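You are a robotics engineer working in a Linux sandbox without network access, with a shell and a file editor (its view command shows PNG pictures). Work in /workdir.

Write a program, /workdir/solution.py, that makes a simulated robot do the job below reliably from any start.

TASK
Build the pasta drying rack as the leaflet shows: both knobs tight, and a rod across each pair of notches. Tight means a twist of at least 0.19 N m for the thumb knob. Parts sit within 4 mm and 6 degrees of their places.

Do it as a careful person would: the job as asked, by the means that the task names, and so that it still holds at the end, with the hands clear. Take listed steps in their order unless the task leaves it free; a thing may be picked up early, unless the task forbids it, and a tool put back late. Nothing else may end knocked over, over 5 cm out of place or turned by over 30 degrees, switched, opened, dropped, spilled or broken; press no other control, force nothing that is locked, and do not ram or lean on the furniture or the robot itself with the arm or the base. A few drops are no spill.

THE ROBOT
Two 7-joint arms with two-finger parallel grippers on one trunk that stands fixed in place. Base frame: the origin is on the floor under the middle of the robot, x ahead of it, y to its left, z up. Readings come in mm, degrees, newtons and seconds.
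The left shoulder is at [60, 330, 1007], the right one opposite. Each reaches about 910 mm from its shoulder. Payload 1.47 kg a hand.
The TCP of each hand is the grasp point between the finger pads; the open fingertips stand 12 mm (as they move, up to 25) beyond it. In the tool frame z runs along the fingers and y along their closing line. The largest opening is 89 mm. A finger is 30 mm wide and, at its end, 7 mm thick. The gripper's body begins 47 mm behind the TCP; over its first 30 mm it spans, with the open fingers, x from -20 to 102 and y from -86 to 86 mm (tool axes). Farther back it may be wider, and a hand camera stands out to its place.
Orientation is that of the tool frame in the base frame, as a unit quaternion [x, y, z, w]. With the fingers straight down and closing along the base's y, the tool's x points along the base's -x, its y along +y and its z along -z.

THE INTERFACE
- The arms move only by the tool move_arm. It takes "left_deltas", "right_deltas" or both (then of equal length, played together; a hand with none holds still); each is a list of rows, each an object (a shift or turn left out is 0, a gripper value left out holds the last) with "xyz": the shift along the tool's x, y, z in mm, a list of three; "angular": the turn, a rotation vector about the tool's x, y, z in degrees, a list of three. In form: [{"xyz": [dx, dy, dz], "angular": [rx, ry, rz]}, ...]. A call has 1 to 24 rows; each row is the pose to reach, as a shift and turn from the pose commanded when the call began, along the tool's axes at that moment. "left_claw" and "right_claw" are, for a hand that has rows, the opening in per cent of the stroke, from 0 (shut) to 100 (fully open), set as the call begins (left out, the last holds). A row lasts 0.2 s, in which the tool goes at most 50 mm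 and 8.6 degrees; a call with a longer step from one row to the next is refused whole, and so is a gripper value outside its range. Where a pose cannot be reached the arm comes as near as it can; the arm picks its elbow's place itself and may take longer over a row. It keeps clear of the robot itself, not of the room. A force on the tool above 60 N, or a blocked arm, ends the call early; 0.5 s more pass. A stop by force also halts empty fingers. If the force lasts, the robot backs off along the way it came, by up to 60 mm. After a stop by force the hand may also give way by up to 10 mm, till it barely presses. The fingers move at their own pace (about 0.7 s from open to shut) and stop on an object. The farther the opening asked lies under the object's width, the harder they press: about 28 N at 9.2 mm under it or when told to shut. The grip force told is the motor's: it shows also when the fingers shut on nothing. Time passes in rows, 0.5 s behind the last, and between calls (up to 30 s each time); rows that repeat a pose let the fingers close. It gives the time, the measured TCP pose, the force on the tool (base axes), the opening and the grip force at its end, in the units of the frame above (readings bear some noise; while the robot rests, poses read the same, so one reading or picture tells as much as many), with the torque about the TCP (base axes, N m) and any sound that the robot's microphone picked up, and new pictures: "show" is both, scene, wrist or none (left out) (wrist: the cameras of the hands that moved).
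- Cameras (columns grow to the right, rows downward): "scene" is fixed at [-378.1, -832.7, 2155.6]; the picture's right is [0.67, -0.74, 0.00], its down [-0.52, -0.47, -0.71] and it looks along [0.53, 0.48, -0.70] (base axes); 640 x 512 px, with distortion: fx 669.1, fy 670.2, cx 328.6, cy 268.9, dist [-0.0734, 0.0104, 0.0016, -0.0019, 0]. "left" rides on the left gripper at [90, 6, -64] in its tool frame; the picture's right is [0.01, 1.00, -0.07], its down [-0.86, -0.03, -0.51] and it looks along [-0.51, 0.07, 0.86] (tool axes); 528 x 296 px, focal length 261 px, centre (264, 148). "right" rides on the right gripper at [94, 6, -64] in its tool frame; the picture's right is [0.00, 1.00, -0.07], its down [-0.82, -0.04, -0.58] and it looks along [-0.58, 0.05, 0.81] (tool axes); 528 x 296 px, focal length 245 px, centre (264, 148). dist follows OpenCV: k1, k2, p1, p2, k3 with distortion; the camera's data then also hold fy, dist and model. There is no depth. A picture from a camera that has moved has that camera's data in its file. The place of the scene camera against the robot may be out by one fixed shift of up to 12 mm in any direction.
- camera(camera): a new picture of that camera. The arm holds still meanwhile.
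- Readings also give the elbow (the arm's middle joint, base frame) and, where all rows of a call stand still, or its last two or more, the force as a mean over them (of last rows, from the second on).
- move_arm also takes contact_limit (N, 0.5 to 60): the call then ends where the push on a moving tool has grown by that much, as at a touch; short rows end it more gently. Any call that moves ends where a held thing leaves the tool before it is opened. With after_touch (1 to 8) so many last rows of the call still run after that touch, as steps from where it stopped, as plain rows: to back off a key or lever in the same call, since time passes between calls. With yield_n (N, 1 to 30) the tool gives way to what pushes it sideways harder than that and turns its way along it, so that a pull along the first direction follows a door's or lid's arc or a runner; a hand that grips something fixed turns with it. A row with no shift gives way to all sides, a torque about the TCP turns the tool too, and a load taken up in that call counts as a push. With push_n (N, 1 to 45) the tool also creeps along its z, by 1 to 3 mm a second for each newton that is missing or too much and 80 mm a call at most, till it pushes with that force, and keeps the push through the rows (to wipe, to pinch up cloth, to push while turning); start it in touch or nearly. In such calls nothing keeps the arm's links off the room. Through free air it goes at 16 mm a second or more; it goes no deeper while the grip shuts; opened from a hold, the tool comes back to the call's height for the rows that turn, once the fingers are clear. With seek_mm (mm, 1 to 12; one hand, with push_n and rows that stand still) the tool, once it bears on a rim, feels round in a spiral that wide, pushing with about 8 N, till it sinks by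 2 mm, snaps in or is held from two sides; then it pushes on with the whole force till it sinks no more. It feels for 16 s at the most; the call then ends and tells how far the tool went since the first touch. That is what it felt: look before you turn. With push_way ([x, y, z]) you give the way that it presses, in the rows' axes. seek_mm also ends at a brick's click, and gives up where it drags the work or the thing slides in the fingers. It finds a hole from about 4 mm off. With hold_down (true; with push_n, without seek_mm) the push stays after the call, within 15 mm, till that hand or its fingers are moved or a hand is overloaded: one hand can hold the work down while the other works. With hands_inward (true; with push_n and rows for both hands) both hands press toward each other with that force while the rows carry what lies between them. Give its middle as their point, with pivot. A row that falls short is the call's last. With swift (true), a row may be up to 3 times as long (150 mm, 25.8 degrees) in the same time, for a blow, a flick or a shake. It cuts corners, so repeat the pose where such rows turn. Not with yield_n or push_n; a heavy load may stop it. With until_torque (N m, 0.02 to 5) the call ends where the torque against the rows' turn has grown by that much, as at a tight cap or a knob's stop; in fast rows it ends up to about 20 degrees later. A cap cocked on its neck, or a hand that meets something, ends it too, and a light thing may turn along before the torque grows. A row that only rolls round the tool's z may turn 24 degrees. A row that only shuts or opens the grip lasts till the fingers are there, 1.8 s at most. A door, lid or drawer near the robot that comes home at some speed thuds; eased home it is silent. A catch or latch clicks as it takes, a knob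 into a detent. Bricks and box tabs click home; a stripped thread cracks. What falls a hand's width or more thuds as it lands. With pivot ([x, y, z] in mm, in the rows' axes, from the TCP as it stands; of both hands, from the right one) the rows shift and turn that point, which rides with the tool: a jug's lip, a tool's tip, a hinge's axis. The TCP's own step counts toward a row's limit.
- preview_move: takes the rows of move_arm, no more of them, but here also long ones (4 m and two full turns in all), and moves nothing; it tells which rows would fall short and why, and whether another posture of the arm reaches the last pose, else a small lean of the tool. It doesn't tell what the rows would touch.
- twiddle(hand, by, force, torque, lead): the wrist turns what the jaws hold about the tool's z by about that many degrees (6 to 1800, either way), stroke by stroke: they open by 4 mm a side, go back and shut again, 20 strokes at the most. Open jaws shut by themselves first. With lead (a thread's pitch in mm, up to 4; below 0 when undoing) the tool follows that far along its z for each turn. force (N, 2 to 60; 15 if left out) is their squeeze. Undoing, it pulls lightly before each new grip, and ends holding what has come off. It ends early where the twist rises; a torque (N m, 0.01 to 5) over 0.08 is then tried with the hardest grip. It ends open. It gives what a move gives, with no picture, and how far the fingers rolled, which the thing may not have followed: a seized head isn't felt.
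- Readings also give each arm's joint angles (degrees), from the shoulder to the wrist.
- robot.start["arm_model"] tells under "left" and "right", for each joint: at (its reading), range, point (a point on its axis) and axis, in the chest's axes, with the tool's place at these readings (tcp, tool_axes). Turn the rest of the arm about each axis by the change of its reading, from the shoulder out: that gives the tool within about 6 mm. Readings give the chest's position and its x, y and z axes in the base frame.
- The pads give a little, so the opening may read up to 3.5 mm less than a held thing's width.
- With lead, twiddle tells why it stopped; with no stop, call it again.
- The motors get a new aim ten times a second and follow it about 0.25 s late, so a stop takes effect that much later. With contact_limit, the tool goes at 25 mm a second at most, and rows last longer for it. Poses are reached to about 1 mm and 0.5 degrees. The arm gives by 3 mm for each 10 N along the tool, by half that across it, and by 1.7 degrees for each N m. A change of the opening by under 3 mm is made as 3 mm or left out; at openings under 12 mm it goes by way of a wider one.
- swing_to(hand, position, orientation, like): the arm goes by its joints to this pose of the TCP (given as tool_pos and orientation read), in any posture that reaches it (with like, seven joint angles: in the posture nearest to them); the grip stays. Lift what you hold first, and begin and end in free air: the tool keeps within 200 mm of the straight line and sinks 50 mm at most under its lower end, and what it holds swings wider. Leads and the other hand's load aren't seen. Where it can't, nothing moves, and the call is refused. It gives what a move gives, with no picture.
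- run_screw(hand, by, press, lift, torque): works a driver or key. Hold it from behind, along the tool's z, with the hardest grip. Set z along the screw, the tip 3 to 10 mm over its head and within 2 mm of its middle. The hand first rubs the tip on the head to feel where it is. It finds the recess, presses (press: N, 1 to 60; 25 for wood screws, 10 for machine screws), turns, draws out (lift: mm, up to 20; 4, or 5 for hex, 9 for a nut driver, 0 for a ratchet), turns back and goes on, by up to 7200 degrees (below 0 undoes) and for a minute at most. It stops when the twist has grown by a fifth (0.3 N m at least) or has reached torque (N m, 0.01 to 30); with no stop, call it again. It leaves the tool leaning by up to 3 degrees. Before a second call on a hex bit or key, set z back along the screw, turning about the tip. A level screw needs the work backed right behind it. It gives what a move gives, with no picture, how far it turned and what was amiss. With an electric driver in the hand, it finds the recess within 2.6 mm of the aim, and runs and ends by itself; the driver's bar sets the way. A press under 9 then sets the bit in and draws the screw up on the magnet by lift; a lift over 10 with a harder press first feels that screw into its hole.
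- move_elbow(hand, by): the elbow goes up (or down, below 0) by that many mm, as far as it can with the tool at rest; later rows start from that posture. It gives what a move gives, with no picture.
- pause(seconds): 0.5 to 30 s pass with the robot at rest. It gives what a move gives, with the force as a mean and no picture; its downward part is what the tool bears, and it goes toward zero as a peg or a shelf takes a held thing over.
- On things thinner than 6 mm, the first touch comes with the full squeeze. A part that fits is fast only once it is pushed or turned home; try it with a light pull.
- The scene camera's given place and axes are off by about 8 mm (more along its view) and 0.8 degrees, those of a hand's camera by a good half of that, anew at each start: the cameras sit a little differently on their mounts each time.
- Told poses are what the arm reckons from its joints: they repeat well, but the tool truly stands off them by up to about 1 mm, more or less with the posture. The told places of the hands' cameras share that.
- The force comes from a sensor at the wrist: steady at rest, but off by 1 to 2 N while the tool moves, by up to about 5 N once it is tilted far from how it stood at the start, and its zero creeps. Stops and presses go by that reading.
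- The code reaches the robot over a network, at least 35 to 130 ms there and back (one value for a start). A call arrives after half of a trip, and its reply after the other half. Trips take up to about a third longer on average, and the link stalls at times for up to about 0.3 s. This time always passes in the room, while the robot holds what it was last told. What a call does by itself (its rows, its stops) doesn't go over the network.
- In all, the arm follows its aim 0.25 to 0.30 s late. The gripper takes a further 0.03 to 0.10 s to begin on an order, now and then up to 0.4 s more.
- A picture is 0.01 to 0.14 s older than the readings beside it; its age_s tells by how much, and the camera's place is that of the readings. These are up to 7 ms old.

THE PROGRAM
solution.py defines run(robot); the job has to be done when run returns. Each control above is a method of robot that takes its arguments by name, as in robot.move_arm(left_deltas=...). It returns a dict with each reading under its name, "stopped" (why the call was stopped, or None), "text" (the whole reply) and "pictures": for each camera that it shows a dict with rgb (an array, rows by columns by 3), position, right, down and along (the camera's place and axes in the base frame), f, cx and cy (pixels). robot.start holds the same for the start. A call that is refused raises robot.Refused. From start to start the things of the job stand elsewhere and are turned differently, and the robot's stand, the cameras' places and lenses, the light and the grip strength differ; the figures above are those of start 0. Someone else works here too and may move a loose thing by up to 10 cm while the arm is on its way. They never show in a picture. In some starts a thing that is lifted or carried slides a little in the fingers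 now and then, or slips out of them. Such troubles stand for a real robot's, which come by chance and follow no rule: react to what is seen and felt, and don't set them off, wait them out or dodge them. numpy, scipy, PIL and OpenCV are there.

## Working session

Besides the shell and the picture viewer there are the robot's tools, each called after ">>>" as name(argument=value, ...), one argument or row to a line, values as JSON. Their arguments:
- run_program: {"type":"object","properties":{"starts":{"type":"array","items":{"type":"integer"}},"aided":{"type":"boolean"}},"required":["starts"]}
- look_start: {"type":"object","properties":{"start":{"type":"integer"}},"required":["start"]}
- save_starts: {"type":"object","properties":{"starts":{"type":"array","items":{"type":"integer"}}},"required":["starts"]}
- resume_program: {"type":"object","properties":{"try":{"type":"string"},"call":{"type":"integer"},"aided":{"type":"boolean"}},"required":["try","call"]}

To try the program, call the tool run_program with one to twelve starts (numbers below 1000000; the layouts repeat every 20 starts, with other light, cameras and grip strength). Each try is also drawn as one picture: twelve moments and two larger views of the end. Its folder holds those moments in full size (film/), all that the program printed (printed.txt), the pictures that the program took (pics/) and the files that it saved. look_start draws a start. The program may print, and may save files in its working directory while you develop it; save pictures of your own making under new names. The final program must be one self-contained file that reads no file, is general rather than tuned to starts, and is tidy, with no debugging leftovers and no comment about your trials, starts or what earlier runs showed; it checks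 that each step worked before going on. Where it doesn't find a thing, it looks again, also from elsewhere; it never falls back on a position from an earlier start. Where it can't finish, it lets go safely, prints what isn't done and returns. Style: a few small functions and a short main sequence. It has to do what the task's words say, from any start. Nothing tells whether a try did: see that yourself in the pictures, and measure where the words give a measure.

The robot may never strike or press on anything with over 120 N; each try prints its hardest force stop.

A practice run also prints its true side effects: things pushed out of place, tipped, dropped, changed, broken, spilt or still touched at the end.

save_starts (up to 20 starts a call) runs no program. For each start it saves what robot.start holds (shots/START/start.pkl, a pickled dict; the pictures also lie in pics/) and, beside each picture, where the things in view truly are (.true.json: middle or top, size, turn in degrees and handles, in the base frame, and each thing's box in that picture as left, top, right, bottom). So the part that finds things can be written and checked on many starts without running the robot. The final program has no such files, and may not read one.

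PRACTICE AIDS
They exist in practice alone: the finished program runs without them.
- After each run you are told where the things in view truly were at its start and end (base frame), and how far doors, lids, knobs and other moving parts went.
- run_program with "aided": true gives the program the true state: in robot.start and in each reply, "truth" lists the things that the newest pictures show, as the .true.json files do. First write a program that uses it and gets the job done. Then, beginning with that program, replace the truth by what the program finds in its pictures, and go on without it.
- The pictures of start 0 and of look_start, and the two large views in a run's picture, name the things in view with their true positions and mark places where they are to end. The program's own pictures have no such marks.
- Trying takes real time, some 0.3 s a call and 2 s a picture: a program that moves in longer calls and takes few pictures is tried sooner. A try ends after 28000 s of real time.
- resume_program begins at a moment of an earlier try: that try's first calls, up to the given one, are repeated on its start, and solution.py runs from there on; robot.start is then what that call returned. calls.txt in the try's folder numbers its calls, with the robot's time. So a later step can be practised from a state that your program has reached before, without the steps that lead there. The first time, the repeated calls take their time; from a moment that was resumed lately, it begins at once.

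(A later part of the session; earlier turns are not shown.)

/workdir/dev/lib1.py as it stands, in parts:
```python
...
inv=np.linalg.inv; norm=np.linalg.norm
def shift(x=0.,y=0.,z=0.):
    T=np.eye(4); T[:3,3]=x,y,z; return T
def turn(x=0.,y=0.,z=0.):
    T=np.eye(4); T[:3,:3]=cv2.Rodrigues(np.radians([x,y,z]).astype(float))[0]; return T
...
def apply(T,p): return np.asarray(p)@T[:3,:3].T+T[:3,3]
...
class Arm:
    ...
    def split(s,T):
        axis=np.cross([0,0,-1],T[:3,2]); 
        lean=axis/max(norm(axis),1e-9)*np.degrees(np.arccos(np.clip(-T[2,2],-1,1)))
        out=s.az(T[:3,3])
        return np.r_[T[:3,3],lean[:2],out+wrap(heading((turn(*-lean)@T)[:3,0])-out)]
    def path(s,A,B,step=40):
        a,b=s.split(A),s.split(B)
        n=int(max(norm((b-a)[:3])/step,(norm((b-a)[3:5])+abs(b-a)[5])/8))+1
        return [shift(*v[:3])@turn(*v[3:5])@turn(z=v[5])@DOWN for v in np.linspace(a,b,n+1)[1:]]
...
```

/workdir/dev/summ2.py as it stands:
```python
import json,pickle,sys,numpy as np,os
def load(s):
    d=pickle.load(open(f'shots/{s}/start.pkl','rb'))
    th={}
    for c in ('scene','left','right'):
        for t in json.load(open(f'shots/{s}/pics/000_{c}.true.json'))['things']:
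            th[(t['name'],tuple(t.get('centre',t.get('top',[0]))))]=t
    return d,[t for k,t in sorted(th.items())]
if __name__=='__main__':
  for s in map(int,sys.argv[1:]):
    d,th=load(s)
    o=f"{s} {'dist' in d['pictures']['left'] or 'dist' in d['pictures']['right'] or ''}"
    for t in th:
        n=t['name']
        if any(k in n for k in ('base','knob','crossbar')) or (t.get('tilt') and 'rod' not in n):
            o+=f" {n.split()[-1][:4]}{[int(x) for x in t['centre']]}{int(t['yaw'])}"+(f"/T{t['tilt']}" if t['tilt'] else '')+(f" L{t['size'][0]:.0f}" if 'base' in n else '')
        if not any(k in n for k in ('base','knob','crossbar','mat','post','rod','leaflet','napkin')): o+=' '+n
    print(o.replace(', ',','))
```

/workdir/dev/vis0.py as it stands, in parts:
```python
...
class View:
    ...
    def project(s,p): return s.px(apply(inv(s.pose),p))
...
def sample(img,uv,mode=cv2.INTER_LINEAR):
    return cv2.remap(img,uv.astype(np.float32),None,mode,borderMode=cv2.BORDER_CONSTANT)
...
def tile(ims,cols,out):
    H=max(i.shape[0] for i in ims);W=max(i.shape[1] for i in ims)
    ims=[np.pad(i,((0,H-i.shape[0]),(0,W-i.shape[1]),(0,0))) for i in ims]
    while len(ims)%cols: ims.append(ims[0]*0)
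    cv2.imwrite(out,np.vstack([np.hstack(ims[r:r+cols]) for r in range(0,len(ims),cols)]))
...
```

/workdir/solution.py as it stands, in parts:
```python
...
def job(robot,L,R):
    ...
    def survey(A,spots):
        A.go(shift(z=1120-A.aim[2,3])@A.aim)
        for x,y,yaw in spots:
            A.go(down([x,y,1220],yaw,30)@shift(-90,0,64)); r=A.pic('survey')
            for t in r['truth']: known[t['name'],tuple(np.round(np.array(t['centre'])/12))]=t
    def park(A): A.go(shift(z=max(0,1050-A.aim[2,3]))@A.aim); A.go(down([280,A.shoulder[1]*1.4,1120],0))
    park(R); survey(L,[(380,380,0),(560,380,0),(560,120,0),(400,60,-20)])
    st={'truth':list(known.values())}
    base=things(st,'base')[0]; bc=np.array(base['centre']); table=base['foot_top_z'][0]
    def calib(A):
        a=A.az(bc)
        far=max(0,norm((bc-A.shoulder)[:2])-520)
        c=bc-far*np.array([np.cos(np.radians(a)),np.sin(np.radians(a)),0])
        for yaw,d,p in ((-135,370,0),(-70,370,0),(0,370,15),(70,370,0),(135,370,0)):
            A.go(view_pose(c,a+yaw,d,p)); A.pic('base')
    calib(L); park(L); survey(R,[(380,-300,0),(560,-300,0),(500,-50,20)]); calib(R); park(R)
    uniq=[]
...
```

>>> run_program(
  starts=[1,2,4,5,6,7,8,9],
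  aided=true,
)

```text
start 1: the program crashed; ended at 261 s after 228 calls; force stops 0; side effects: pasta rod is still touched; picture: runs/007_start1/film.png
truly, at the start (base frame, mm): green marble base middle [574.0, 107.0, 762.0], turned -33.0 degrees; rack post middle [680.0, 495.0, 864.0], turned 84.0 degrees; notched crossbar middle [479.0, 431.0, 767.0], turned -93.0 degrees; rack post middle [673.0, 367.0, 864.0], turned -93.0 degrees; notched crossbar middle [540.0, 427.0, 767.0], turned -93.0 degrees; drying rod middle [467.0, -222.0, 771.0], turned 165.0 degrees; drying rod middle [505.0, -233.0, 771.0], turned 165.0 degrees; drying rod middle [542.0, -243.0, 771.0], turned -15.0 degrees; drying rod middle [581.0, -253.0, 771.0], turned -15.0 degrees; drying rod middle [620.0, -264.0, 771.0], turned -15.0 degrees; drying rod middle [658.0, -275.0, 771.0], turned -15.0 degrees; thumb knob middle [660.0, 297.0, 766.0], turned -71.0 degrees; thumb knob middle [612.0, 319.0, 766.0], turned 30.0 degrees; blue drying mat middle [585.0, 425.0, 760.0], turned -93.0 degrees; purple drying mat middle [562.0, -248.0, 758.0], turned -105.0 degrees
truly, at the end (base frame, mm): green marble base middle [574.0, 107.0, 762.0], turned -33.0 degrees; rack post middle [493.0, 157.0, 866.0], turned 57.0 degrees; notched crossbar middle [646.0, 42.0, 952.0], turned -123.0 degrees; rack post middle [650.0, 47.0, 866.0], turned -123.0 degrees; notched crossbar middle [492.0, 155.0, 952.0], turned -123.0 degrees; drying rod middle [510.0, 10.0, 945.0], turned 61.0 degrees; drying rod middle [532.0, 43.0, 956.0], turned 49.0 degrees; drying rod middle [550.0, 73.0, 961.0], turned 34.0 degrees; drying rod middle [589.0, 95.0, 987.0], turned -109.0 degrees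; drying rod middle [619.0, -264.0, 771.0], turned -15.0 degrees; drying rod middle [658.0, -274.0, 771.0], turned -15.0 degrees; thumb knob middle [660.0, 297.0, 766.0], turned -71.0 degrees; thumb knob middle [491.0, 155.0, 980.0], turned -82.0 degrees; pasta rack leaflet middle [849.0, 38.0, 871.0], turned -96.0 degrees; blue drying mat middle [585.0, 425.0, 760.0], turned -93.0 degrees; purple drying mat middle [562.0, -248.0, 758.0], turned -105.0 degrees
ar as the arm can: row 13 (row 13: the arm is stretched; short by 29.0 mm and 8.0 degrees)']
  inhand [-1. -0.  1.] 90NOTE t 259.4 [590.0, 83.8, 1014.4] err [ -4.9 -55.4  21.9] [ 0.1  0.1 14.9] F [-0.1, -0.2, -0.4] T [0.03, -0.01, 0.0] w 12.3 28.5 q [30, 59, 42, 21, -36, 103, 63] ['right hand out of reach, approached as far as the arm can: row 1 (row 1: the arm is stretched; short by 28.0 mm and 7.0 degrees)']
GAP t 259.4 [590.0, 83.8, 1014.4] err [ -4.9 -55.4  21.9] [ 0.1  0.1 14.9] F [-0.1, -0.2, -0.4] T [0.03, -0.01, 0.0] w 12.3 28.5 q [30, 59, 42, 21, -36, 103, 63] ['right hand out of reach, approached as far as the arm can: row 1 (row 1: the arm is stretched; short by 28.0 mm and 7.0 degrees)']
  inhand [-1.  0.  0.] 90
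NOTE t 261.3 [589.7, 94.3, 1004.6] err [ -5.  -42.7  34.2] [ 0.2 -0.4 11.3] F [0.4, -0.2, -0.5] T [0.03, 0.06, 0.0] w 12.3 27.7 q [33, 61, 32, 18, -28, 102, 64] ['right hand out of reach, approached as far as the arm can: row 6 (row 6: the arm is stretched; short by 4.0 mm and 1.0 degrees)']
GAP t 261.3 [589.7, 94.3, 1004.6] err [ -5.  -42.7  34.2] [ 0.2 -0.4 11.3] F [0.4, -0.2, -0.5] T [0.03, 0.06, 0.0] w 12.3 27.7 q [33, 61, 32, 18, -28, 102, 64] ['right hand out of reach, approached as far as the arm can: row 6 (row 6: the arm is stretched; short by 4.0 mm and 1.0 degrees)']
Traceback (most recent call last):
  File "solution.py", line 70, in run
    try: job(robot,L,R)
         ~~~^^^^^^^^^^^
  File "solution.py", line 140, in job
    carry(R,p,down(g,near(R,g,p['yaw']+90,180)),down(so,near(R,so,base['yaw'],180)),'rod',26,20)
    ~~~~~^^^^^^^^^^^^^^^^^^^^^^^^^^^^^^^^^^^^^^^^^^^^^^^^^^^^^^^^^^^^^^^^^^^^^^^^^^^^^^^^^^^^^^^
  File "solution.py", line 118, in carry
    A.go(shift(z=-4)@G,step=3,contact_limit=6 if 'rod' not in tag else 3); print('  at',(A.pose-G)[:3,3].round(1)); A.pic(tag+'5')
    ~~~~^^^^^^^^^^^^^^^^^^^^^^^^^^^^^^^^^^^^^^^^^^^^^^^^^^^^^^^^^^^^^^^^^
  File "solution.py", line 43, in go
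    s.last=s.r.move_arm(**args,**kw)
           ~~~~~~~~~~~~^^^^^^^^^^^^^
Refused: row 1 steps farther than a row can; nothing moved

start 2: the program ran to its end; ended at 336 s after 281 calls; force stops 0; side effects: none; picture: runs/007_start2/film.png
truly, at the start (base frame, mm): green marble base middle [443.0, 119.0, 762.0], turned -100.0 degrees; rack post middle [453.0, 534.0, 862.0], turned 93.0 degrees; notched crossbar middle [263.0, 450.0, 767.0], turned -87.0 degrees; rack post middle [460.0, 408.0, 862.0], turned -87.0 degrees; notched crossbar middle [324.0, 454.0, 767.0], turned -87.0 degrees; drying rod middle [393.0, -296.0, 773.0], turned 36.0 degrees; drying rod middle [423.0, -275.0, 773.0], turned 36.0 degrees; drying rod middle [453.0, -253.0, 773.0], turned 36.0 degrees; drying rod middle [483.0, -232.0, 773.0], turned 36.0 degrees; drying rod middle [514.0, -210.0, 773.0], turned -144.0 degrees; drying rod middle [544.0, -189.0, 773.0], turned -144.0 degrees; thumb knob middle [399.0, 342.0, 766.0], turned -126.0 degrees; thumb knob middle [509.0, 569.0, 761.0], turned -100.0 degrees; checked napkin middle [399.0, 873.0, 770.0], its own corners [[376.0, 805.0, 748.0], [301.0, 899.0, 754.0], [349.0, 955.0, 748.0], [536.0, 835.0, 748.0]], 27% lying open; purple drying mat middle [469.0, -243.0, 759.0], turned -54.0 degrees; blue drying mat middle [368.0, 456.0, 760.0], turned -87.0 degrees
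truly, at the end (base frame, mm): green marble base middle [443.0, 119.0, 762.0], turned -100.0 degrees; rack post middle [460.0, 212.0, 864.0], turned 80.0 degrees; notched crossbar middle [427.0, 26.0, 947.0], turned 170.0 degrees; notched crossbar middle [460.0, 212.0, 947.0], turned 170.0 degrees; drying rod middle [340.0, 138.0, 953.0], turned 170.0 degrees; drying rod middle [372.0, 131.0, 953.0], turned 170.0 degrees; drying rod middle [406.0, 126.0, 953.0], turned -10.0 degrees; drying rod middle [480.0, 112.0, 953.0], turned -10.0 degrees; drying rod middle [514.0, 106.0, 953.0], turned 170.0 degrees; drying rod middle [546.0, 100.0, 953.0], turned -10.0 degrees; thumb knob middle [427.0, 27.0, 977.0], turned 105.0 degrees; thumb knob middle [509.0, 569.0, 761.0], turned -100.0 degrees; blue drying mat middle [368.0, 456.0, 760.0], turned -87.0 degrees
nhand [-2.  0.  1.] 0  inhand [-1. -0.  1.] 0  inhand [-1. -0.  1.] 0
STOP t 172.3 [426.9, 25.2, 995.3] err [ 0.  -0.   0.3] [0. 0. 0.] F [0.2, -0.3, 0.9] T [0.05, 0.02, 0.0] w 29.2 28.2 q [51, 0, -12, 111, 0, 67, 0] ["stopped in row 6 (left hand): the force on the tool changed by as much as was asked; the commanded pose now lies on the row's line, as far along as the tool got"]
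  at [ 0.3 -0.7  1.2]
GAP t 182.2 [472.9, 589.0, 1015.3] err [-1.5 -0.  -1.7] [-0.3  0.1 -0.2] F [0.3, -0.2, 0.1] T [0.03, 0.04, 0.0] w 88.9 0.0 q [3, 2, -35, 106, 1, 71, 116] []
held rod 200.2 12.5
  inhand [ 1. -0. -0.] 90  inhand [-0.  0.  0.] 90  inhand [-0.  1.  0.] 90
  at [-1.   0.1 -4.8]
held rod 222.1 12.5
  inhand [-0. -1. -0.] 90  inhand [-0. -0.  0.] 90  inhand [-0. -0.  1.] 90
  at [-0.2  0.1 -3.8]
held rod 244.7 12.5
  inhand [ 1. -0. -0.] 90  inhand [1. 0. 1.] 90  inhand [1. 0. 0.] 90
STOP t 254.4 [405.8, 125.7, 980.1] err [ 0.  -0.   0.2] [-0. -0.  0.] F [0.2, 0.0, 0.8] T [0.07, 0.0, 0.02] w 12.5 27.8 q [-94, -24, 139, 89, 16, 72, -37] ["stopped in row 6 (right hand): the force on the tool changed by as much as was asked; the commanded pose now lies on the row's line, as far along as the tool got"]
  at [ 0.   0.1 10.8]
held rod 266.9 12.5
  inhand [-1. -0.  1.] 90  inhand [-1.  0.  1.] 90  inhand [-1. -0.  1.] 90
STOP t 275.4 [480.1, 112.7, 984.1] err [0.  0.  0.5] [ 0. -0. -0.] F [0.1, 0.1, 1.8] T [0.03, -0.02, 0.02] w 12.5 28.1 q [-103, -34, 136, 76, 23, 78, -46] ["stopped in row 4 (right hand): the force on the tool changed by as much as was asked; the commanded pose now lies on the row's line, as far along as the tool got"]
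  at [-0.1  0.3 14.8]
held rod 288.3 12.5
  inhand [-1.  0.  0.] 90  inhand [-1. -0.  1.] 90  inhand [-2.  0.  1.] 90
  at [ 0.3  0.6 -3.7]
held rod 310.5 12.5
  inhand [-1.  0.  0.] 90  inhand [-0.  0. -0.] 90  inhand [-0. -1.  1.] 90
  at [ 0.5  0.  -3.6]
NOTE t 325.2 [545.3, 99.9, 1065.4] err [ -1.3  -0.7 -54.6] [ 0.1 -0.1  0. ] F [-0.1, 0.1, 0.1] T [-0.02, -0.02, 0.0] w 21.8 0.1 q [-131, -54, 144, 21, 29, 107, -44] ['right hand out of reach, approached as far as the arm can: row 2 (row 2: the arm is stretched; short by 27.0 mm and 0.0 degrees)']
GAP t 325.2 [545.3, 99.9, 1065.4] err [ -1.3  -0.7 -54.6] [ 0.1 -0.1  0. ] F [-0.1, 0.1, 0.1] T [-0.02, -0.02, 0.0] w 21.8 0.1 q [-131, -54, 144, 21, 29, 107, -44] ['right hand out of reach, approached as far as the arm can: row 2 (row 2: the arm is stretched; short by 27.0 mm and 0.0 degrees)']

start 4: the program ran to its end; ended at 336 s after 282 calls; force stops 0; side effects: none; picture: runs/007_start4/film.png
truly, at the start (base frame, mm): green marble base middle [410.0, 37.0, 753.0], turned 165.0 degrees; rack post middle [547.0, 420.0, 846.0], turned 85.0 degrees; notched crossbar middle [312.0, 458.0, 750.0], turned -100.0 degrees; rack post middle [537.0, 303.0, 846.0], turned -95.0 degrees; notched crossbar middle [418.0, 362.0, 758.0], turned -95.0 degrees; drying rod middle [319.0, -241.0, 763.0], turned 8.0 degrees; drying rod middle [358.0, -235.0, 763.0], turned 8.0 degrees; drying rod middle [399.0, -229.0, 763.0], turned -172.0 degrees; drying rod middle [438.0, -223.0, 763.0], turned -172.0 degrees; drying rod middle [477.0, -218.0, 763.0], turned -172.0 degrees; drying rod middle [517.0, -212.0, 763.0], turned -172.0 degrees; thumb knob middle [578.0, 217.0, 750.0], turned -147.0 degrees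; thumb knob middle [366.0, 255.0, 757.0], turned -67.0 degrees; purple drying mat middle [418.0, -226.0, 750.0], turned -82.0 degrees; pasta rack leaflet middle [713.0, -11.0, 877.0], turned -94.0 degrees; blue drying mat middle [459.0, 359.0, 751.0], turned -95.0 degrees
truly, at the end (base frame, mm): green marble base middle [410.0, 37.0, 753.0], turned 165.0 degrees; rack post middle [325.0, 60.0, 848.0], turned 75.0 degrees; notched crossbar middle [494.0, 14.0, 925.0], turned 75.0 degrees; notched crossbar middle [325.0, 60.0, 925.0], turned 75.0 degrees; drying rod middle [436.0, 132.0, 930.0], turned -105.0 degrees; drying rod middle [428.0, 101.0, 930.0], turned -105.0 degrees; drying rod middle [420.0, 71.0, 930.0], turned -105.0 degrees; thumb knob middle [577.0, 217.0, 750.0], turned -148.0 degrees; thumb knob middle [325.0, 60.0, 951.0], turned 157.0 degrees; blue drying mat middle [458.0, 359.0, 751.0], turned -95.0 degrees
. 0. 0.] 0  inhand [ 1. -0. -0.] 0  inhand [ 2.  0. -0.] 0
STOP t 160.4 [325.8, 59.3, 942.5] err [ 0.  0. -0.] [0. 0. 0.] F [0.0, 0.3, -0.1] T [-0.01, 0.01, 0.0] w 21.6 27.8 q [116, -37, -61, 135, -34, 68, -30] ["stopped in row 15 (left hand): the force on the tool changed by as much as was asked; the commanded pose now lies on the row's line, as far along as the tool got"]
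  at [ 0.6 -0.4  0. ]
held knob 184.2 27.2
  inhand [ 0.  0. -0.] 1  inhand [ 0.  0. -1.] 1  inhand [-0. -0. -0.] 0
  at [ 0.5 -0.  -1.2]
held rod 209.9 11.6
  inhand [-0.  0. -0.] 90  inhand [ 1.  0. -0.] 90  inhand [ 0.  0. -0.] 90
  at [-0.3  0.2 -4.1]
held rod 231.4 11.6
  inhand [ 0.  1. -1.] 90  inhand [ 1.  0. -1.] 90  inhand [ 1.  0. -0.] 90
  at [ 0.3 -0.3 -3.6]
held rod 252.7 11.2
  inhand [ 0.  0. -1.] 90  inhand [ 1. -0. -0.] 90  inhand [ 1.  0. -0.] 90
STOP t 261.5 [419.2, 70.7, 956.4] err [0.  0.  0.1] [0. 0. 0.] F [0.1, 0.2, 0.4] T [-0.02, -0.01, 0.0] w 11.2 28.1 q [-98, -16, 142, 101, 11, 65, 55] ["stopped in row 6 (right hand): the force on the tool changed by as much as was asked; the commanded pose now lies on the row's line, as far along as the tool got"]
  at [ 0.1 -0.2  9.8]
held rod 273.5 11.2
  inhand [ 1. -0. -1.] 90  inhand [ 1. -0. -1.] 90  inhand [ 1.  0. -0.] 90
STOP t 282.0 [400.7, 2.8, 960.0] err [-0.  -0.   0.4] [0. 0. 0.] F [-0.1, -0.3, 1.5] T [-0.01, 0.06, 0.01] w 11.2 27.5 q [-61, -58, 77, 111, 56, 88, 19] ["stopped in row 4 (right hand): the force on the tool changed by as much as was asked; the commanded pose now lies on the row's line, as far along as the tool got"]
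  at [-0.2 -0.3 13.4]
held rod 294.1 11.6
  inhand [ 0. -0. -0.] 90  inhand [ 1.  0. -0.] 90  inhand [ 0.  0. -0.] 90
STOP t 302.4 [392.8, -27.4, 959.9] err [-0.  -0.1  0.4] [0. 0. 0.] F [-0.1, -0.5, 1.3] T [-0.04, -0.01, -0.01] w 11.2 27.8 q [-57, -57, 74, 117, 54, 87, 16] ["stopped in row 5 (right hand): the force on the tool changed by as much as was asked; the commanded pose now lies on the row's line, as far along as the tool got"]
  at [-0.  -0.4 13.3]
held rod 314.3 11.6
  inhand [-1.  0. -2.] 90  inhand [-0. -0. -1.] 90  inhand [ 0. -0. -1.] 90
STOP t 322.7 [384.9, -57.4, 958.0] err [ 0.  -0.   0.1] [0. 0. 0.] F [0.1, -0.3, 0.3] T [0.01, 0.07, 0.01] w 11.2 28.0 q [-54, -58, 70, 122, 53, 87, 13] ["stopped in row 5 (right hand): the force on the tool changed by as much as was asked; the commanded pose now lies on the row's line, as far along as the tool got"]
  at [ 0.1 -0.2 11.4]

start 5: the program ran to its end; ended at 100 s after 78 calls; force stops 0; side effects: none; picture: runs/007_start5/film.png
truly, at the start (base frame, mm): green marble base middle [414.0, 13.0, 744.0], turned -88.0 degrees; rack post middle [485.0, 380.0, 836.0], turned 93.0 degrees; notched crossbar middle [311.0, 302.0, 749.0], turned -87.0 degrees; rack post middle [492.0, 265.0, 836.0], turned -87.0 degrees; notched crossbar middle [367.0, 305.0, 749.0], turned -87.0 degrees; drying rod middle [331.0, -279.0, 754.0], turned 0.0 degrees; drying rod middle [372.0, -280.0, 754.0], turned 0.0 degrees; drying rod middle [415.0, -280.0, 754.0], turned 180.0 degrees; drying rod middle [456.0, -280.0, 754.0], turned 180.0 degrees; drying rod middle [497.0, -280.0, 754.0], turned 180.0 degrees; drying rod middle [538.0, -280.0, 754.0], turned 180.0 degrees; thumb knob middle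 [555.0, 272.0, 744.0], turned 93.0 degrees; thumb knob middle [521.0, 316.0, 748.0], turned -116.0 degrees; pasta rack leaflet middle [692.0, -69.0, 857.0], turned -92.0 degrees; purple drying mat middle [435.0, -280.0, 741.0], turned -90.0 degrees; blue drying mat middle [407.0, 308.0, 742.0], turned -87.0 degrees
truly, at the end (base frame, mm): green marble base middle [414.0, 13.0, 744.0], turned -88.0 degrees; rack post middle [485.0, 380.0, 836.0], turned 93.0 degrees; notched crossbar middle [311.0, 302.0, 749.0], turned -87.0 degrees; rack post middle [417.0, -73.0, 838.0], turned -178.0 degrees; notched crossbar middle [367.0, 305.0, 749.0], turned -87.0 degrees; drying rod middle [331.0, -279.0, 754.0], turned 0.0 degrees; drying rod middle [372.0, -280.0, 754.0], turned 0.0 degrees; drying rod middle [415.0, -280.0, 754.0], turned 180.0 degrees; drying rod middle [456.0, -280.0, 754.0], turned 180.0 degrees; drying rod middle [497.0, -280.0, 754.0], turned 180.0 degrees; drying rod middle [538.0, -280.0, 754.0], turned 180.0 degrees; thumb knob middle [555.0, 272.0, 744.0], turned 93.0 degrees; thumb knob middle [521.0, 316.0, 748.0], turned -116.0 degrees; blue drying mat middle [407.0, 308.0, 742.0], turned -87.0 degrees; checked napkin middle [446.0, 744.0, 754.0], its own corners [[421.0, 677.0, 731.0], [349.0, 773.0, 738.0], [399.0, 828.0, 731.0], [581.0, 702.0, 731.0]], 27% lying open
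held post 74.3 19.2
  inhand [-0.  0. -0.] 0  inhand [-1.  0. -0.] 0  inhand [-1. -0.  1.] 0
STOP t 83.2 [417.9, -74.3, 903.0] err [-0.1  0.  -0. ] [ 0. -0.  0.] F [-0.6, 0.0, 0.0] T [-0.04, 0.07, 0.02] w 19.2 27.9 q [170, -39, -107, 103, -40, 68, -12] ["stopped in row 11 (left hand): the force on the tool changed by as much as was asked; the commanded pose now lies on the row's line, as far along as the tool got"]
  at [ 0.9 -0.4  0. ]
held post 93.8 19.2
STOP t 95.0 [484.9, 380.0, 1001.5] err [-0.   0.  -0.1] [-0.  0. -0.] F [-0.2, 0.0, -0.3] T [0.0, -0.03, 0.01] w 0.0 20.3 q [77, -35, -68, 119, -33, 77, 24] ['stopped in row 3 (left hand): the held thing left the tool; the commanded pose is now the measured one']
LOST post 0.0 [([485.0, 380.0, 836.0], 93.0, 0), ([417.0, -73.0, 838.0], -178.0, 0)]

start 6: the program ran to its end; ended at 243 s after 189 calls; force stops 0; side effects: pasta rod was dropped, not set down; picture: runs/007_start6/film.png
truly, at the start (base frame, mm): green marble base middle [533.0, 104.0, 759.0], turned -173.0 degrees; rack post middle [598.0, 408.0, 849.0], turned 86.0 degrees; notched crossbar middle [420.0, 354.0, 764.0], turned -94.0 degrees; rack post middle [590.0, 295.0, 849.0], turned -94.0 degrees; notched crossbar middle [474.0, 350.0, 764.0], turned -94.0 degrees; drying rod middle [413.0, -322.0, 768.0], turned 11.0 degrees; drying rod middle [449.0, -315.0, 768.0], turned 11.0 degrees; drying rod middle [487.0, -308.0, 768.0], turned -169.0 degrees; drying rod middle [524.0, -301.0, 768.0], turned -169.0 degrees; drying rod middle [560.0, -294.0, 768.0], turned -169.0 degrees; drying rod middle [596.0, -288.0, 768.0], turned -169.0 degrees; thumb knob middle [663.0, 287.0, 755.0], turned 14.0 degrees; thumb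 knob middle [661.0, 242.0, 755.0], turned 102.0 degrees; blue drying mat middle [513.0, 348.0, 757.0], turned -94.0 degrees; purple drying mat middle [505.0, -305.0, 756.0], turned -79.0 degrees
truly, at the end (base frame, mm): green marble base middle [540.0, -60.0, 759.0], turned 133.0 degrees; rack post middle [598.0, -122.0, 851.0], turned 43.0 degrees; notched crossbar middle [733.0, 504.0, 756.0], turned -139.0 degrees; rack post middle [618.0, 155.0, 755.0], turned -20.0 degrees; notched crossbar middle [598.0, -122.0, 926.0], turned 40.0 degrees; thumb knob middle [663.0, 287.0, 755.0], turned 14.0 degrees; thumb knob middle [661.0, 242.0, 755.0], turned 102.0 degrees
  0.2  -0.7 -61.4] [0.2 0.6 0. ] F [0.4, 0.7, 0.2] T [-0.1, 0.07, 0.0] w 20.8 0.0 q [-125, -66, 145, 19, 32, 96, 36] ['right hand out of reach, approached as far as the arm can: row 1 (row 1: the arm is stretched; short by 31.0 mm and 0.0 degrees)']
NOTE t 205.1 [520.0, 194.5, 948.9] err [ -0.4  -1.6 -67.1] [ 0.1  0.  -0.7] F [0.5, 0.5, 0.1] T [-0.06, 0.09, 0.0] w 20.8 0.0 q [-125, -65, 145, 21, 31, 96, 36] ['right hand out of reach, approached as far as the arm can: row 1 (row 1: the arm is stretched; short by 31.0 mm and 0.0 degrees)']
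GAP t 205.1 [520.0, 194.5, 948.9] err [ -0.4  -1.6 -67.1] [ 0.1  0.  -0.7] F [0.5, 0.5, 0.1] T [-0.06, 0.09, 0.0] w 20.8 0.0 q [-125, -65, 145, 21, 31, 96, 36] ['right hand out of reach, approached as far as the arm can: row 1 (row 1: the arm is stretched; short by 31.0 mm and 0.0 degrees)']
NOTE t 208.9 [451.5, -314.8, 1017.2] err [2.5 0.2 1.2] [-0.1 -0.1  0.4] F [0.4, 0.8, -0.1] T [-0.12, 0.07, -0.01] w 25.6 0.0 q [-75, -42, 59, 123, 35, 83, 49] ['heard: thud, thud, thud']
GAP t 208.9 [451.5, -314.8, 1017.2] err [2.5 0.2 1.2] [-0.1 -0.1  0.4] F [0.4, 0.8, -0.1] T [-0.12, 0.07, -0.01] w 25.6 0.0 q [-75, -42, 59, 123, 35, 83, 49] ['heard: thud, thud, thud']
MOVED rod 210.5 [449.0, -315.0, 768.0] [([474.0, -158.0, 761.0], -10.0, 85), ([448.0, -318.0, 768.0], 9.0, 90), ([490.0, -312.0, 770.0], -155.0, 89), ([520.0, -307.0, 768.0], 9.0, 90), ([557.0, -301.0, 768.0], 9.0, 90), ([594.0, -297.0, 768.0], -171.0, 90)]
MOVED rod 214.6 [487.0, -308.0, 768.0] [([474.0, -158.0, 761.0], -10.0, 85), ([448.0, -318.0, 768.0], 9.0, 90), ([490.0, -312.0, 770.0], -155.0, 89), ([520.0, -307.0, 768.0], 9.0, 90), ([557.0, -301.0, 768.0], 9.0, 90), ([594.0, -297.0, 768.0], -171.0, 90)]
MOVED rod 218.7 [524.0, -301.0, 768.0] [([474.0, -158.0, 761.0], -10.0, 85), ([448.0, -318.0, 768.0], 9.0, 90), ([490.0, -312.0, 770.0], -155.0, 89), ([520.0, -307.0, 768.0], 9.0, 90), ([557.0, -301.0, 768.0], 9.0, 90), ([594.0, -297.0, 768.0], -171.0, 90)]
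MOVED rod 223.8 [560.0, -294.0, 768.0] [([474.0, -158.0, 761.0], -10.0, 85), ([448.0, -318.0, 768.0], 9.0, 90), ([490.0, -312.0, 770.0], -155.0, 89), ([520.0, -307.0, 768.0], 9.0, 90), ([557.0, -301.0, 768.0], 9.0, 90), ([594.0, -297.0, 768.0], -171.0, 90)]
MOVED rod 228.7 [596.0, -288.0, 768.0] [([474.0, -158.0, 761.0], -10.0, 85), ([448.0, -318.0, 768.0], 9.0, 90), ([490.0, -312.0, 770.0], -155.0, 89), ([520.0, -307.0, 768.0], 9.0, 90), ([557.0, -301.0, 768.0], 9.0, 90), ([594.0, -297.0, 768.0], -171.0, 90)]

start 7: the program ran to its end; ended at 320 s after 282 calls; force stops 0; side effects: pasta bar was dropped, not set down; picture: runs/007_start7/film.png
truly, at the start (base frame, mm): green marble base middle [530.0, 6.0, 760.0], turned -3.0 degrees; rack post middle [647.0, 405.0, 862.0], turned 84.0 degrees; notched crossbar middle [443.0, 352.0, 766.0], turned -96.0 degrees; rack post middle [634.0, 278.0, 862.0], turned -96.0 degrees; notched crossbar middle [504.0, 345.0, 766.0], turned -96.0 degrees; drying rod middle [369.0, -211.0, 770.0], turned 165.0 degrees; drying rod middle [406.0, -221.0, 770.0], turned 165.0 degrees; drying rod middle [441.0, -230.0, 770.0], turned -15.0 degrees; drying rod middle [478.0, -240.0, 770.0], turned -15.0 degrees; drying rod middle [515.0, -250.0, 770.0], turned -15.0 degrees; drying rod middle [552.0, -260.0, 770.0], turned -15.0 degrees; thumb knob middle [697.0, 327.0, 760.0], turned 96.0 degrees; thumb knob middle [562.0, 251.0, 765.0], turned 70.0 degrees; purple drying mat middle [460.0, -235.0, 757.0], turned -105.0 degrees; pasta rack leaflet middle [787.0, 0.0, 869.0], turned -90.0 degrees; blue drying mat middle [549.0, 340.0, 758.0], turned -96.0 degrees
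truly, at the end (base frame, mm): green marble base middle [530.0, 6.0, 760.0], turned -3.0 degrees; rack post middle [426.0, 11.0, 865.0], turned 87.0 degrees; rack post middle [632.0, 126.0, 776.0], turned 87.0 degrees; notched crossbar middle [419.0, 12.0, 950.0], turned 88.0 degrees; drying rod middle [561.0, -96.0, 771.0], turned 74.0 degrees; drying rod middle [420.0, -488.0, 752.0], turned -107.0 degrees; drying rod middle [532.0, -35.0, 882.0], turned 117.0 degrees; drying rod middle [518.0, 212.0, 762.0], turned 94.0 degrees; drying rod middle [577.0, 264.0, 760.0], turned -105.0 degrees; thumb knob middle [697.0, 327.0, 760.0], turned 96.0 degrees; thumb knob middle [418.0, 12.0, 978.0], turned -60.0 degrees
.02] w 29.4 28.1 q [100, 6, -62, 108, 5, 68, -4] ["stopped in row 6 (left hand): the force on the tool changed by as much as was asked; the commanded pose now lies on the row's line, as far along as the tool got"]
  at [0.1 0.5 0.9]
GAP t 190.9 [276.9, 461.1, 1121.4] err [-3.1 -0.6  1.4] [-0.2 -0.   0.2] F [0.2, 0.0, 0.2] T [-0.01, 0.02, 0.01] w 39.7 0.1 q [55, -69, -33, 122, -35, 117, 23] []
held rod 199.4 12.7
  inhand [ 1. -0. -1.] 90  inhand [ 1.  0. -1.] 90  inhand [ 1.  0. -0.] 90
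  at [ 0.1 -0.1 -4.2]
held rod 217.8 12.4
  inhand [-0.  0. -1.] 90  inhand [-0.  0. -1.] 90  inhand [ 1.  0. -0.] 90
  at [ 0.2 -0.1 -3.6]
held rod 237.7 12.7
  inhand [ 1. -0. -0.] 91  inhand [ 1.  0. -1.] 90  inhand [ 1.  0. -0.] 90
STOP t 245.5 [527.8, -32.4, 970.3] err [0.1 0.  0.2] [-0.  0.  0.] F [0.5, 0.1, 0.7] T [-0.03, 0.11, 0.01] w 12.4 28.2 q [-93, -34, 109, 94, 33, 75, 13] ["stopped in row 9 (right hand): the force on the tool changed by as much as was asked; the commanded pose now lies on the row's line, as far along as the tool got"]
  at [-0.2 -0.1 -0.2]
held rod 256.3 12.7
  inhand [-1.  0. -0.] 90GAP t 261.6 [533.5, 43.5, 1016.2] err [ 1.5 -0.8  1.2] [ 0.3  0.1 -0.2] F [0.0, 0.1, 0.2] T [-0.02, 0.0, 0.0] w 12.4 27.7 q [-100, -43, 111, 72, 39, 89, 20] []
  inhand [-0.  1. -1.] 90  inhand [-0. -0. -1.] 90
STOP t 265.1 [530.9, 44.3, 969.6] err [-0.   0.   0.2] [ 0. -0. -0.] F [-0.1, 0.0, 0.6] T [0.02, 0.08, -0.01] w 12.4 28.2 q [-97, -45, 111, 78, 41, 83, 18] ["stopped in row 9 (right hand): the force on the tool changed by as much as was asked; the commanded pose now lies on the row's line, as far along as the tool got"]
  at [-1.1 -0.  -0.9]
held rod 276.8 12.4
  inhand [ 0. -0. -1.] 90  inhand [ 0. -1. -2.] 90  inhand [ 0.  1. -1.] 90
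  at [ 0.1  0.5 -3.5]
held rod 296.9 12.4
  inhand [-1. -0.  0.] 90  inhand [-0. -0.  0.] 90  inhand [-0. -0.  0.] 90
  at [ 0.3  0.3 -3.7]
NOTE t 310.7 [534.5, 112.9, 1064.7] err [ -1.    0.4 -55.3] [ 0.1 -0.1  0. ] F [0.2, 0.5, 0.1] T [-0.07, 0.03, -0.01] w 22.3 0.1 q [-125, -55, 122, 23, 47, 109, 36] ['right hand out of reach, approached as far as the arm can: row 2 (row 2: the arm is stretched; short by 27.0 mm and 0.0 degrees)']
GAP t 310.7 [534.5, 112.9, 1064.7] err [ -1.    0.4 -55.3] [ 0.1 -0.1  0. ] F [0.2, 0.5, 0.1] T [-0.07, 0.03, -0.01] w 22.3 0.1 q [-125, -55, 122, 23, 47, 109, 36] ['right hand out of reach, approached as far as the arm can: row 2 (row 2: the arm is stretched; short by 27.0 mm and 0.0 degrees)']

start 8: the program crashed; ended at 208 s after 156 calls; force stops 0; side effects: pasta rod is still touched; picture: runs/007_start8/film.png
truly, at the start (base frame, mm): green marble base middle [591.0, 118.0, 753.0], turned -170.0 degrees; rack post middle [639.0, 482.0, 852.0], turned 11.0 degrees; notched crossbar middle [455.0, 394.0, 758.0], turned -85.0 degrees; rack post middle [650.0, 359.0, 852.0], turned -85.0 degrees; notched crossbar middle [515.0, 399.0, 758.0], turned -85.0 degrees; drying rod middle [521.0, -283.0, 762.0], turned 18.0 degrees; drying rod middle [556.0, -271.0, 762.0], turned 18.0 degrees; drying rod middle [593.0, -259.0, 762.0], turned -162.0 degrees; drying rod middle [629.0, -247.0, 762.0], turned -162.0 degrees; drying rod middle [665.0, -236.0, 762.0], turned -162.0 degrees; drying rod middle [700.0, -224.0, 762.0], turned -162.0 degrees; thumb knob middle [752.0, 287.0, 749.0], turned -164.0 degrees; thumb knob middle [593.0, 289.0, 757.0], turned -143.0 degrees; purple drying mat middle [610.0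, -253.0, 749.0], turned -72.0 degrees; blue drying mat middle [558.0, 402.0, 751.0], turned -85.0 degrees
truly, at the end (base frame, mm): green marble base middle [591.0, 118.0, 753.0], turned -170.0 degrees; rack post middle [682.0, 133.0, 854.0], turned 10.0 degrees; notched crossbar middle [500.0, 102.0, 935.0], turned 100.0 degrees; rack post middle [499.0, 102.0, 854.0], turned -80.0 degrees; notched crossbar middle [683.0, 134.0, 935.0], turned 100.0 degrees; drying rod middle [560.0, 128.0, 988.0], turned 85.0 degrees; drying rod middle [556.0, -271.0, 762.0], turned 18.0 degrees; drying rod middle [593.0, -259.0, 762.0], turned -162.0 degrees; drying rod middle [629.0, -248.0, 762.0], turned -162.0 degrees; drying rod middle [665.0, -236.0, 762.0], turned -162.0 degrees; drying rod middle [700.0, -224.0, 762.0], turned -162.0 degrees; thumb knob middle [752.0, 287.0, 749.0], turned -164.0 degrees; thumb knob middle [593.0, 289.0, 757.0], turned -143.0 degrees; pasta rack leaflet middle [862.0, 181.0, 870.0], turned -90.0 degrees; blue drying mat middle [558.0, 402.0, 751.0], turned -85.0 degrees
arm can: row 11 (row 11: the arm is stretched; short by 21.0 mm and 3.0 degrees)']
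  inhand [-0. -0. -1.] 90NOTE t 206.1 [561.0, 122.6, 1007.3] err [-12.1 -96.8  30.1] [ -0.2  -0.2 -15.4] F [0.3, -0.1, -0.4] T [0.02, 0.03, 0.01] w 12.1 28.1 q [32, 61, 51, 22, -45, 103, 56] ['right hand out of reach, approached as far as the arm can: row 1 (row 1: the arm is stretched; short by 33.0 mm and 5.0 degrees)']
GAP t 206.1 [561.0, 122.6, 1007.3] err [-12.1 -96.8  30.1] [ -0.2  -0.2 -15.4] F [0.3, -0.1, -0.4] T [0.02, 0.03, 0.01] w 12.1 28.1 q [32, 61, 51, 22, -45, 103, 56] ['right hand out of reach, approached as far as the arm can: row 1 (row 1: the arm is stretched; short by 33.0 mm and 5.0 degrees)']
  inhand [-0. -0. -1.] 90
NOTE t 207.7 [560.3, 127.5, 1004.8] err [ -8.4 -56.2  31.7] [ 0.6 -0.  -9.3] F [0.3, 0.2, -0.6] T [-0.03, 0.04, 0.01] w 12.1 27.8 q [33, 61, 50, 20, -44, 103, 55] ['right hand out of reach, approached as far as the arm can: row 3 (row 3: the arm is stretched; short by 3.0 mm and 0.0 degrees)']
GAP t 207.7 [560.3, 127.5, 1004.8] err [ -8.4 -56.2  31.7] [ 0.6 -0.  -9.3] F [0.3, 0.2, -0.6] T [-0.03, 0.04, 0.01] w 12.1 27.8 q [33, 61, 50, 20, -44, 103, 55] ['right hand out of reach, approached as far as the arm can: row 3 (row 3: the arm is stretched; short by 3.0 mm and 0.0 degrees)']
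Traceback (most recent call last):
  File "solution.py", line 70, in run
    try: job(robot,L,R)
         ~~~^^^^^^^^^^^
  File "solution.py", line 140, in job
    carry(R,p,down(g,near(R,g,p['yaw']+90,180)),down(so,near(R,so,base['yaw'],180)),'rod',26,20)
    ~~~~~^^^^^^^^^^^^^^^^^^^^^^^^^^^^^^^^^^^^^^^^^^^^^^^^^^^^^^^^^^^^^^^^^^^^^^^^^^^^^^^^^^^^^^^
  File "solution.py", line 118, in carry
    A.go(shift(z=-4)@G,step=3,contact_limit=6 if 'rod' not in tag else 3); print('  at',(A.pose-G)[:3,3].round(1)); A.pic(tag+'5')
    ~~~~^^^^^^^^^^^^^^^^^^^^^^^^^^^^^^^^^^^^^^^^^^^^^^^^^^^^^^^^^^^^^^^^^
  File "solution.py", line 43, in go
    s.last=s.r.move_arm(**args,**kw)
           ~~~~~~~~~~~~^^^^^^^^^^^^^
Refused: row 1 steps farther than a row can; nothing moved

start 9: the program crashed; ended at 93 s after 59 calls; force stops 0; side effects: pasta post is still touched; picture: runs/007_start9/film.png
truly, at the start (base frame, mm): green marble base middle [584.0, 55.0, 763.0], turned -57.0 degrees; rack post middle [683.0, 423.0, 862.0], turned 84.0 degrees; notched crossbar middle [483.0, 371.0, 768.0], turned -96.0 degrees; rack post middle [669.0, 298.0, 862.0], turned -96.0 degrees; notched crossbar middle [543.0, 364.0, 768.0], turned -96.0 degrees; drying rod middle [444.0, -232.0, 772.0], turned -5.0 degrees; drying rod middle [483.0, -235.0, 772.0], turned -5.0 degrees; drying rod middle [521.0, -238.0, 772.0], turned -5.0 degrees; drying rod middle [560.0, -241.0, 772.0], turned -5.0 degrees; drying rod middle [600.0, -244.0, 772.0], turned 175.0 degrees; drying rod middle [639.0, -247.0, 772.0], turned 175.0 degrees; thumb knob middle [708.0, 250.0, 767.0], turned 103.0 degrees; thumb knob middle [554.0, 222.0, 760.0], turned 78.0 degrees; purple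 drying mat middle [542.0, -240.0, 759.0], turned -95.0 degrees; blue drying mat middle [587.0, 360.0, 761.0], turned -96.0 degrees
truly, at the end (base frame, mm): green marble base middle [584.0, 55.0, 763.0], turned -57.0 degrees; rack post middle [683.0, 423.0, 862.0], turned 84.0 degrees; notched crossbar middle [483.0, 371.0, 768.0], turned -96.0 degrees; rack post middle [640.0, 35.0, 930.0], turned -138.0 degrees; notched crossbar middle [543.0, 364.0, 768.0], turned -96.0 degrees; drying rod middle [444.0, -232.0, 772.0], turned -5.0 degrees; drying rod middle [483.0, -235.0, 772.0], turned -5.0 degrees; drying rod middle [521.0, -238.0, 772.0], turned -5.0 degrees; drying rod middle [560.0, -241.0, 772.0], turned -5.0 degrees; drying rod middle [600.0, -244.0, 772.0], turned 175.0 degrees; drying rod middle [639.0, -247.0, 772.0], turned 175.0 degrees; thumb knob middle [708.0, 250.0, 767.0], turned 103.0 degrees; thumb knob middle [554.0, 222.0, 760.0], turned 78.0 degrees; pasta rack leaflet middle [848.0, 59.0, 876.0], turned -93.0 degrees; purple drying mat middle [542.0, -240.0, 759.0], turned -95.0 degrees; blue drying mat middle [587.0, 360.0, 761.0], turned -96.0 degrees
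nd [-0. -0.  0.] 1NOTE t 90.9 [640.8, 42.5, 1013.3] err [ 5.7 66.1 53.8] [-0.3 -0.1 10.4] F [0.1, -0.2, -0.7] T [0.02, 0.01, 0.01] w 20.8 28.0 q [175, -62, -92, 50, -67, 105, 2] ['left hand out of reach, approached as far as the arm can: row 1 (row 1: joint 1 at its end (1 is at the shoulder); short by 23.0 mm and 3.0 degrees)']
GAP t 90.9 [640.8, 42.5, 1013.3] err [ 5.7 66.1 53.8] [-0.3 -0.1 10.4] F [0.1, -0.2, -0.7] T [0.02, 0.01, 0.01] w 20.8 28.0 q [175, -62, -92, 50, -67, 105, 2] ['left hand out of reach, approached as far as the arm can: row 1 (row 1: joint 1 at its end (1 is at the shoulder); short by 23.0 mm and 3.0 degrees)']
  inhand [0. 0. 0.] 0
NOTE t 92.9 [640.1, 34.6, 1000.3] err [ 3.1 36.2 42.9] [-0.3 -0.2  5.6] F [-0.1, -0.2, -1.0] T [0.02, -0.02, 0.0] w 20.8 28.6 q [175, -64, -91, 52, -68, 104, 2] ['left hand out of reach, approached as far as the arm can: row 6 (row 6: joint 1 at its end (1 is at the shoulder); short by 3.0 mm and 0.0 degrees)']
GAP t 92.9 [640.1, 34.6, 1000.3] err [ 3.1 36.2 42.9] [-0.3 -0.2  5.6] F [-0.1, -0.2, -1.0] T [0.02, -0.02, 0.0] w 20.8 28.6 q [175, -64, -91, 52, -68, 104, 2] ['left hand out of reach, approached as far as the arm can: row 6 (row 6: joint 1 at its end (1 is at the shoulder); short by 3.0 mm and 0.0 degrees)']
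Traceback (most recent call last):
  File "solution.py", line 70, in run
    try: job(robot,L,R)
         ~~~^^^^^^^^^^^
  File "solution.py", line 126, in job
    if not carry(L,p,down(g,near(L,g,p['yaw'],90)),down(so-[0,0,2],near(L,so,base['yaw'],90)),'post',50,26): return
           ~~~~~^^^^^^^^^^^^^^^^^^^^^^^^^^^^^^^^^^^^^^^^^^^^^^^^^^^^^^^^^^^^^^^^^^^^^^^^^^^^^^^^^^^^^^^^^^^
  File "solution.py", line 118, in carry
    A.go(shift(z=-4)@G,step=3,contact_limit=6 if 'rod' not in tag else 3); print('  at',(A.pose-G)[:3,3].round(1)); A.pic(tag+'5')
    ~~~~^^^^^^^^^^^^^^^^^^^^^^^^^^^^^^^^^^^^^^^^^^^^^^^^^^^^^^^^^^^^^^^^^
  File "solution.py", line 43, in go
    s.last=s.r.move_arm(**args,**kw)
           ~~~~~~~~~~~~^^^^^^^^^^^^^
Refused: row 1 steps farther than a row can; nothing moved
```

```bash
cd /workdir
for s in 1 2 4 5 6 7 8 9; do echo "== $s"; sed 's/\(NOTE\|GAP\|STOP\) t/\n\1 t/g' runs/007_start$s/printed.txt | grep -v "^GAP" | awk '/^held/{h=$2" "$3} /MOVED/{print substr($0,1,130)} /LOST/{print substr($0,1,150)} /heard|left the tool/{print h, $1,$2,$3, substr($0,length($0)-60)} /out of reach/{if(!(h in o)){o[h]=1; print h,"reach"}} /inhand/{x=$0; if (x ~ /[ \[-]([3-9]|[0-9][0-9])\./) print h, x}' | head -9; done
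```

```text
== 1
post 95.9   inhand [ 1.  1. -0.] 1  inhand [ 2. -0.  3.] 0  inhand [1. 0. 3.] 0
rod 252.8 reach
== 2
rod 310.5 reach
== 4
bar 121.5   inhand [-0.  1.  2.] 1  inhand [1. 0. 3.] 1  inhand [1. 0. 4.] 1
== 5
post 93.8 STOP t 95.0 g left the tool; the commanded pose is now the measured one']
LOST post 0.0 [([485.0, 380.0, 836.0], 93.0, 0), ([417.0, -73.0, 838.0], -178.0, 0)]
== 6
rod 189.7 reach
rod 189.7 NOTE t 208.9 q [-75, -42, 59, 123, 35, 83, 49] ['heard: thud, thud, thud']
MOVED rod 210.5 [449.0, -315.0, 768.0] [([474.0, -158.0, 761.0], -10.0, 85), ([448.0, -318.0, 768.0], 9.0, 90), ([490.0, -312.0, 7
MOVED rod 214.6 [487.0, -308.0, 768.0] [([474.0, -158.0, 761.0], -10.0, 85), ([448.0, -318.0, 768.0], 9.0, 90), ([490.0, -312.0, 7
MOVED rod 218.7 [524.0, -301.0, 768.0] [([474.0, -158.0, 761.0], -10.0, 85), ([448.0, -318.0, 768.0], 9.0, 90), ([490.0, -312.0, 7
MOVED rod 223.8 [560.0, -294.0, 768.0] [([474.0, -158.0, 761.0], -10.0, 85), ([448.0, -318.0, 768.0], 9.0, 90), ([490.0, -312.0, 7
MOVED rod 228.7 [596.0, -288.0, 768.0] [([474.0, -158.0, 761.0], -10.0, 85), ([448.0, -318.0, 768.0], 9.0, 90), ([490.0, -312.0, 7
== 7
post 79.2 reach
bar 115.5 NOTE t 130.0 ] w 33.5 0.0 q [41, 40, -18, 61, 12, 79, -69] ['heard: thud']
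rod 296.9 reach
== 8
bar 148.2 reach
rod 199.6 reach
== 9
post 85.8 reach
```

```bash
cd /workdir/dev && cat > col.py <<'E'
from vis0 import *
import sys,os; os.chdir('/workdir'); sys.path.insert(0,'dev')
from summ2 import load
rows=[]
for s in range(40):
    d,th=load(s)
    base=[t for t in th if 'base' in t['name']][0]; table=base['foot_top_z'][0]; sc=base['size'][0]/240
    for h in ('left','right'):
        v=View(('s',h,d,d)); 
        def col(P):
            uv=v.project(np.array(P)); k=(uv[:,0]>5)&(uv[:,0]<520)&(uv[:,1]>5)&((uv[:,1]<185)|((uv[:,1]<290)&(abs(uv[:,0]-250)<60)))
            if k.sum()<3: return None
            return np.median(sample(v.img,uv[k][None])[0],0)
        B=shift(*base['centre'])@turn(z=base['yaw'])
        tc=col([base['centre']+np.array([x,y,-14]) for x in range(-130,170,20) for y in range(-150,150,20) if (abs(apply(inv(B),base['centre']+np.array([x,y,0]))[:2])>[150,95]).any()])
        if tc is None: continue
        rows.append(('table',tc,tc))
        for t in th:
            n=t['name']; T=shift(*t['centre'])@turn(z=t.get('yaw') or 0)
            if 'base' in n: P=[[x,y,14] for x in range(-70,70,10) for y in (-40,0,40)]
            elif 'post' in n: P=[[0,0,z] for z in range(-60,60,10)]
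            elif 'crossbar' in n: P=[[x,0,3] for x in range(-100,100,7)]
            elif 'rod' in n: P=[[0,y,0] for y in range(-100,100,10)]
            elif 'knob' in n: P=[[x,y,3] for x in (-3,3) for y in (-3,3)]
            elif 'blue' in n: P=[[x,y,-5] for x in range(-100,100,10) for y in (10,30)]; n='blue'
            elif 'leaflet' in n: P=[[x,-t['size'][1]/2+z*.5,z-t['size'][2]/2] for x in range(-180,180,10) for z in range(20,230,10)]
            else: continue
            c=col(apply(T,P))
            if c is not None: rows.append((n.split()[-1],c,tc))
C=dict(table=(128,128,128),base=(0,160,0),post=(0,140,255),crossbar=(0,0,200),rod=(200,0,200),knob=(0,0,0),blue=(255,0,0),leaflet=(255,200,0))
ims=[]
for mode in range(3):
    im=np.full((600,600,3),255,np.uint8)
    for g in np.arange(-1.5,1.6,.25):
        u=int(300+g*200); im[u:u+1]=220; im[:,u:u+1]=220; cv2.putText(im,'%.2g'%g,(u,595),0,.3,(0,0,0)); cv2.putText(im,'%.2g'%g,(0,u),0,.3,(0,0,0))
    for n,c,tc in rows:
        l=np.log(c+8); lt=np.log(tc+8)
        if mode: l=l-lt
        p=(l[0]-l[1],l[1]-l[2]) if mode<2 else (l[0]-l[1],-l.mean()-.5)
        cv2.circle(im,(int(300+p[0]*200),int(300+p[1]*200)),2,C[n],-1)
    ims.append(im)
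tile(ims,3,'dev/a.png')
ims=[]
for s in (1,2,4,5,6,7,8,9):
    V=[View(e) for e in pickle.load(open(f'runs/007_start{s}/log.pkl','rb')) if e[0]=='survey']
    ims+=[cv2.resize(V[i].rgb[:,:,::-1],None,fx=.8,fy=.8,interpolation=cv2.INTER_AREA) for i in (1,2,3,5)]
tile(ims,4,'dev/b.png')
E
python3 col.py
```

```text
(no output)
```

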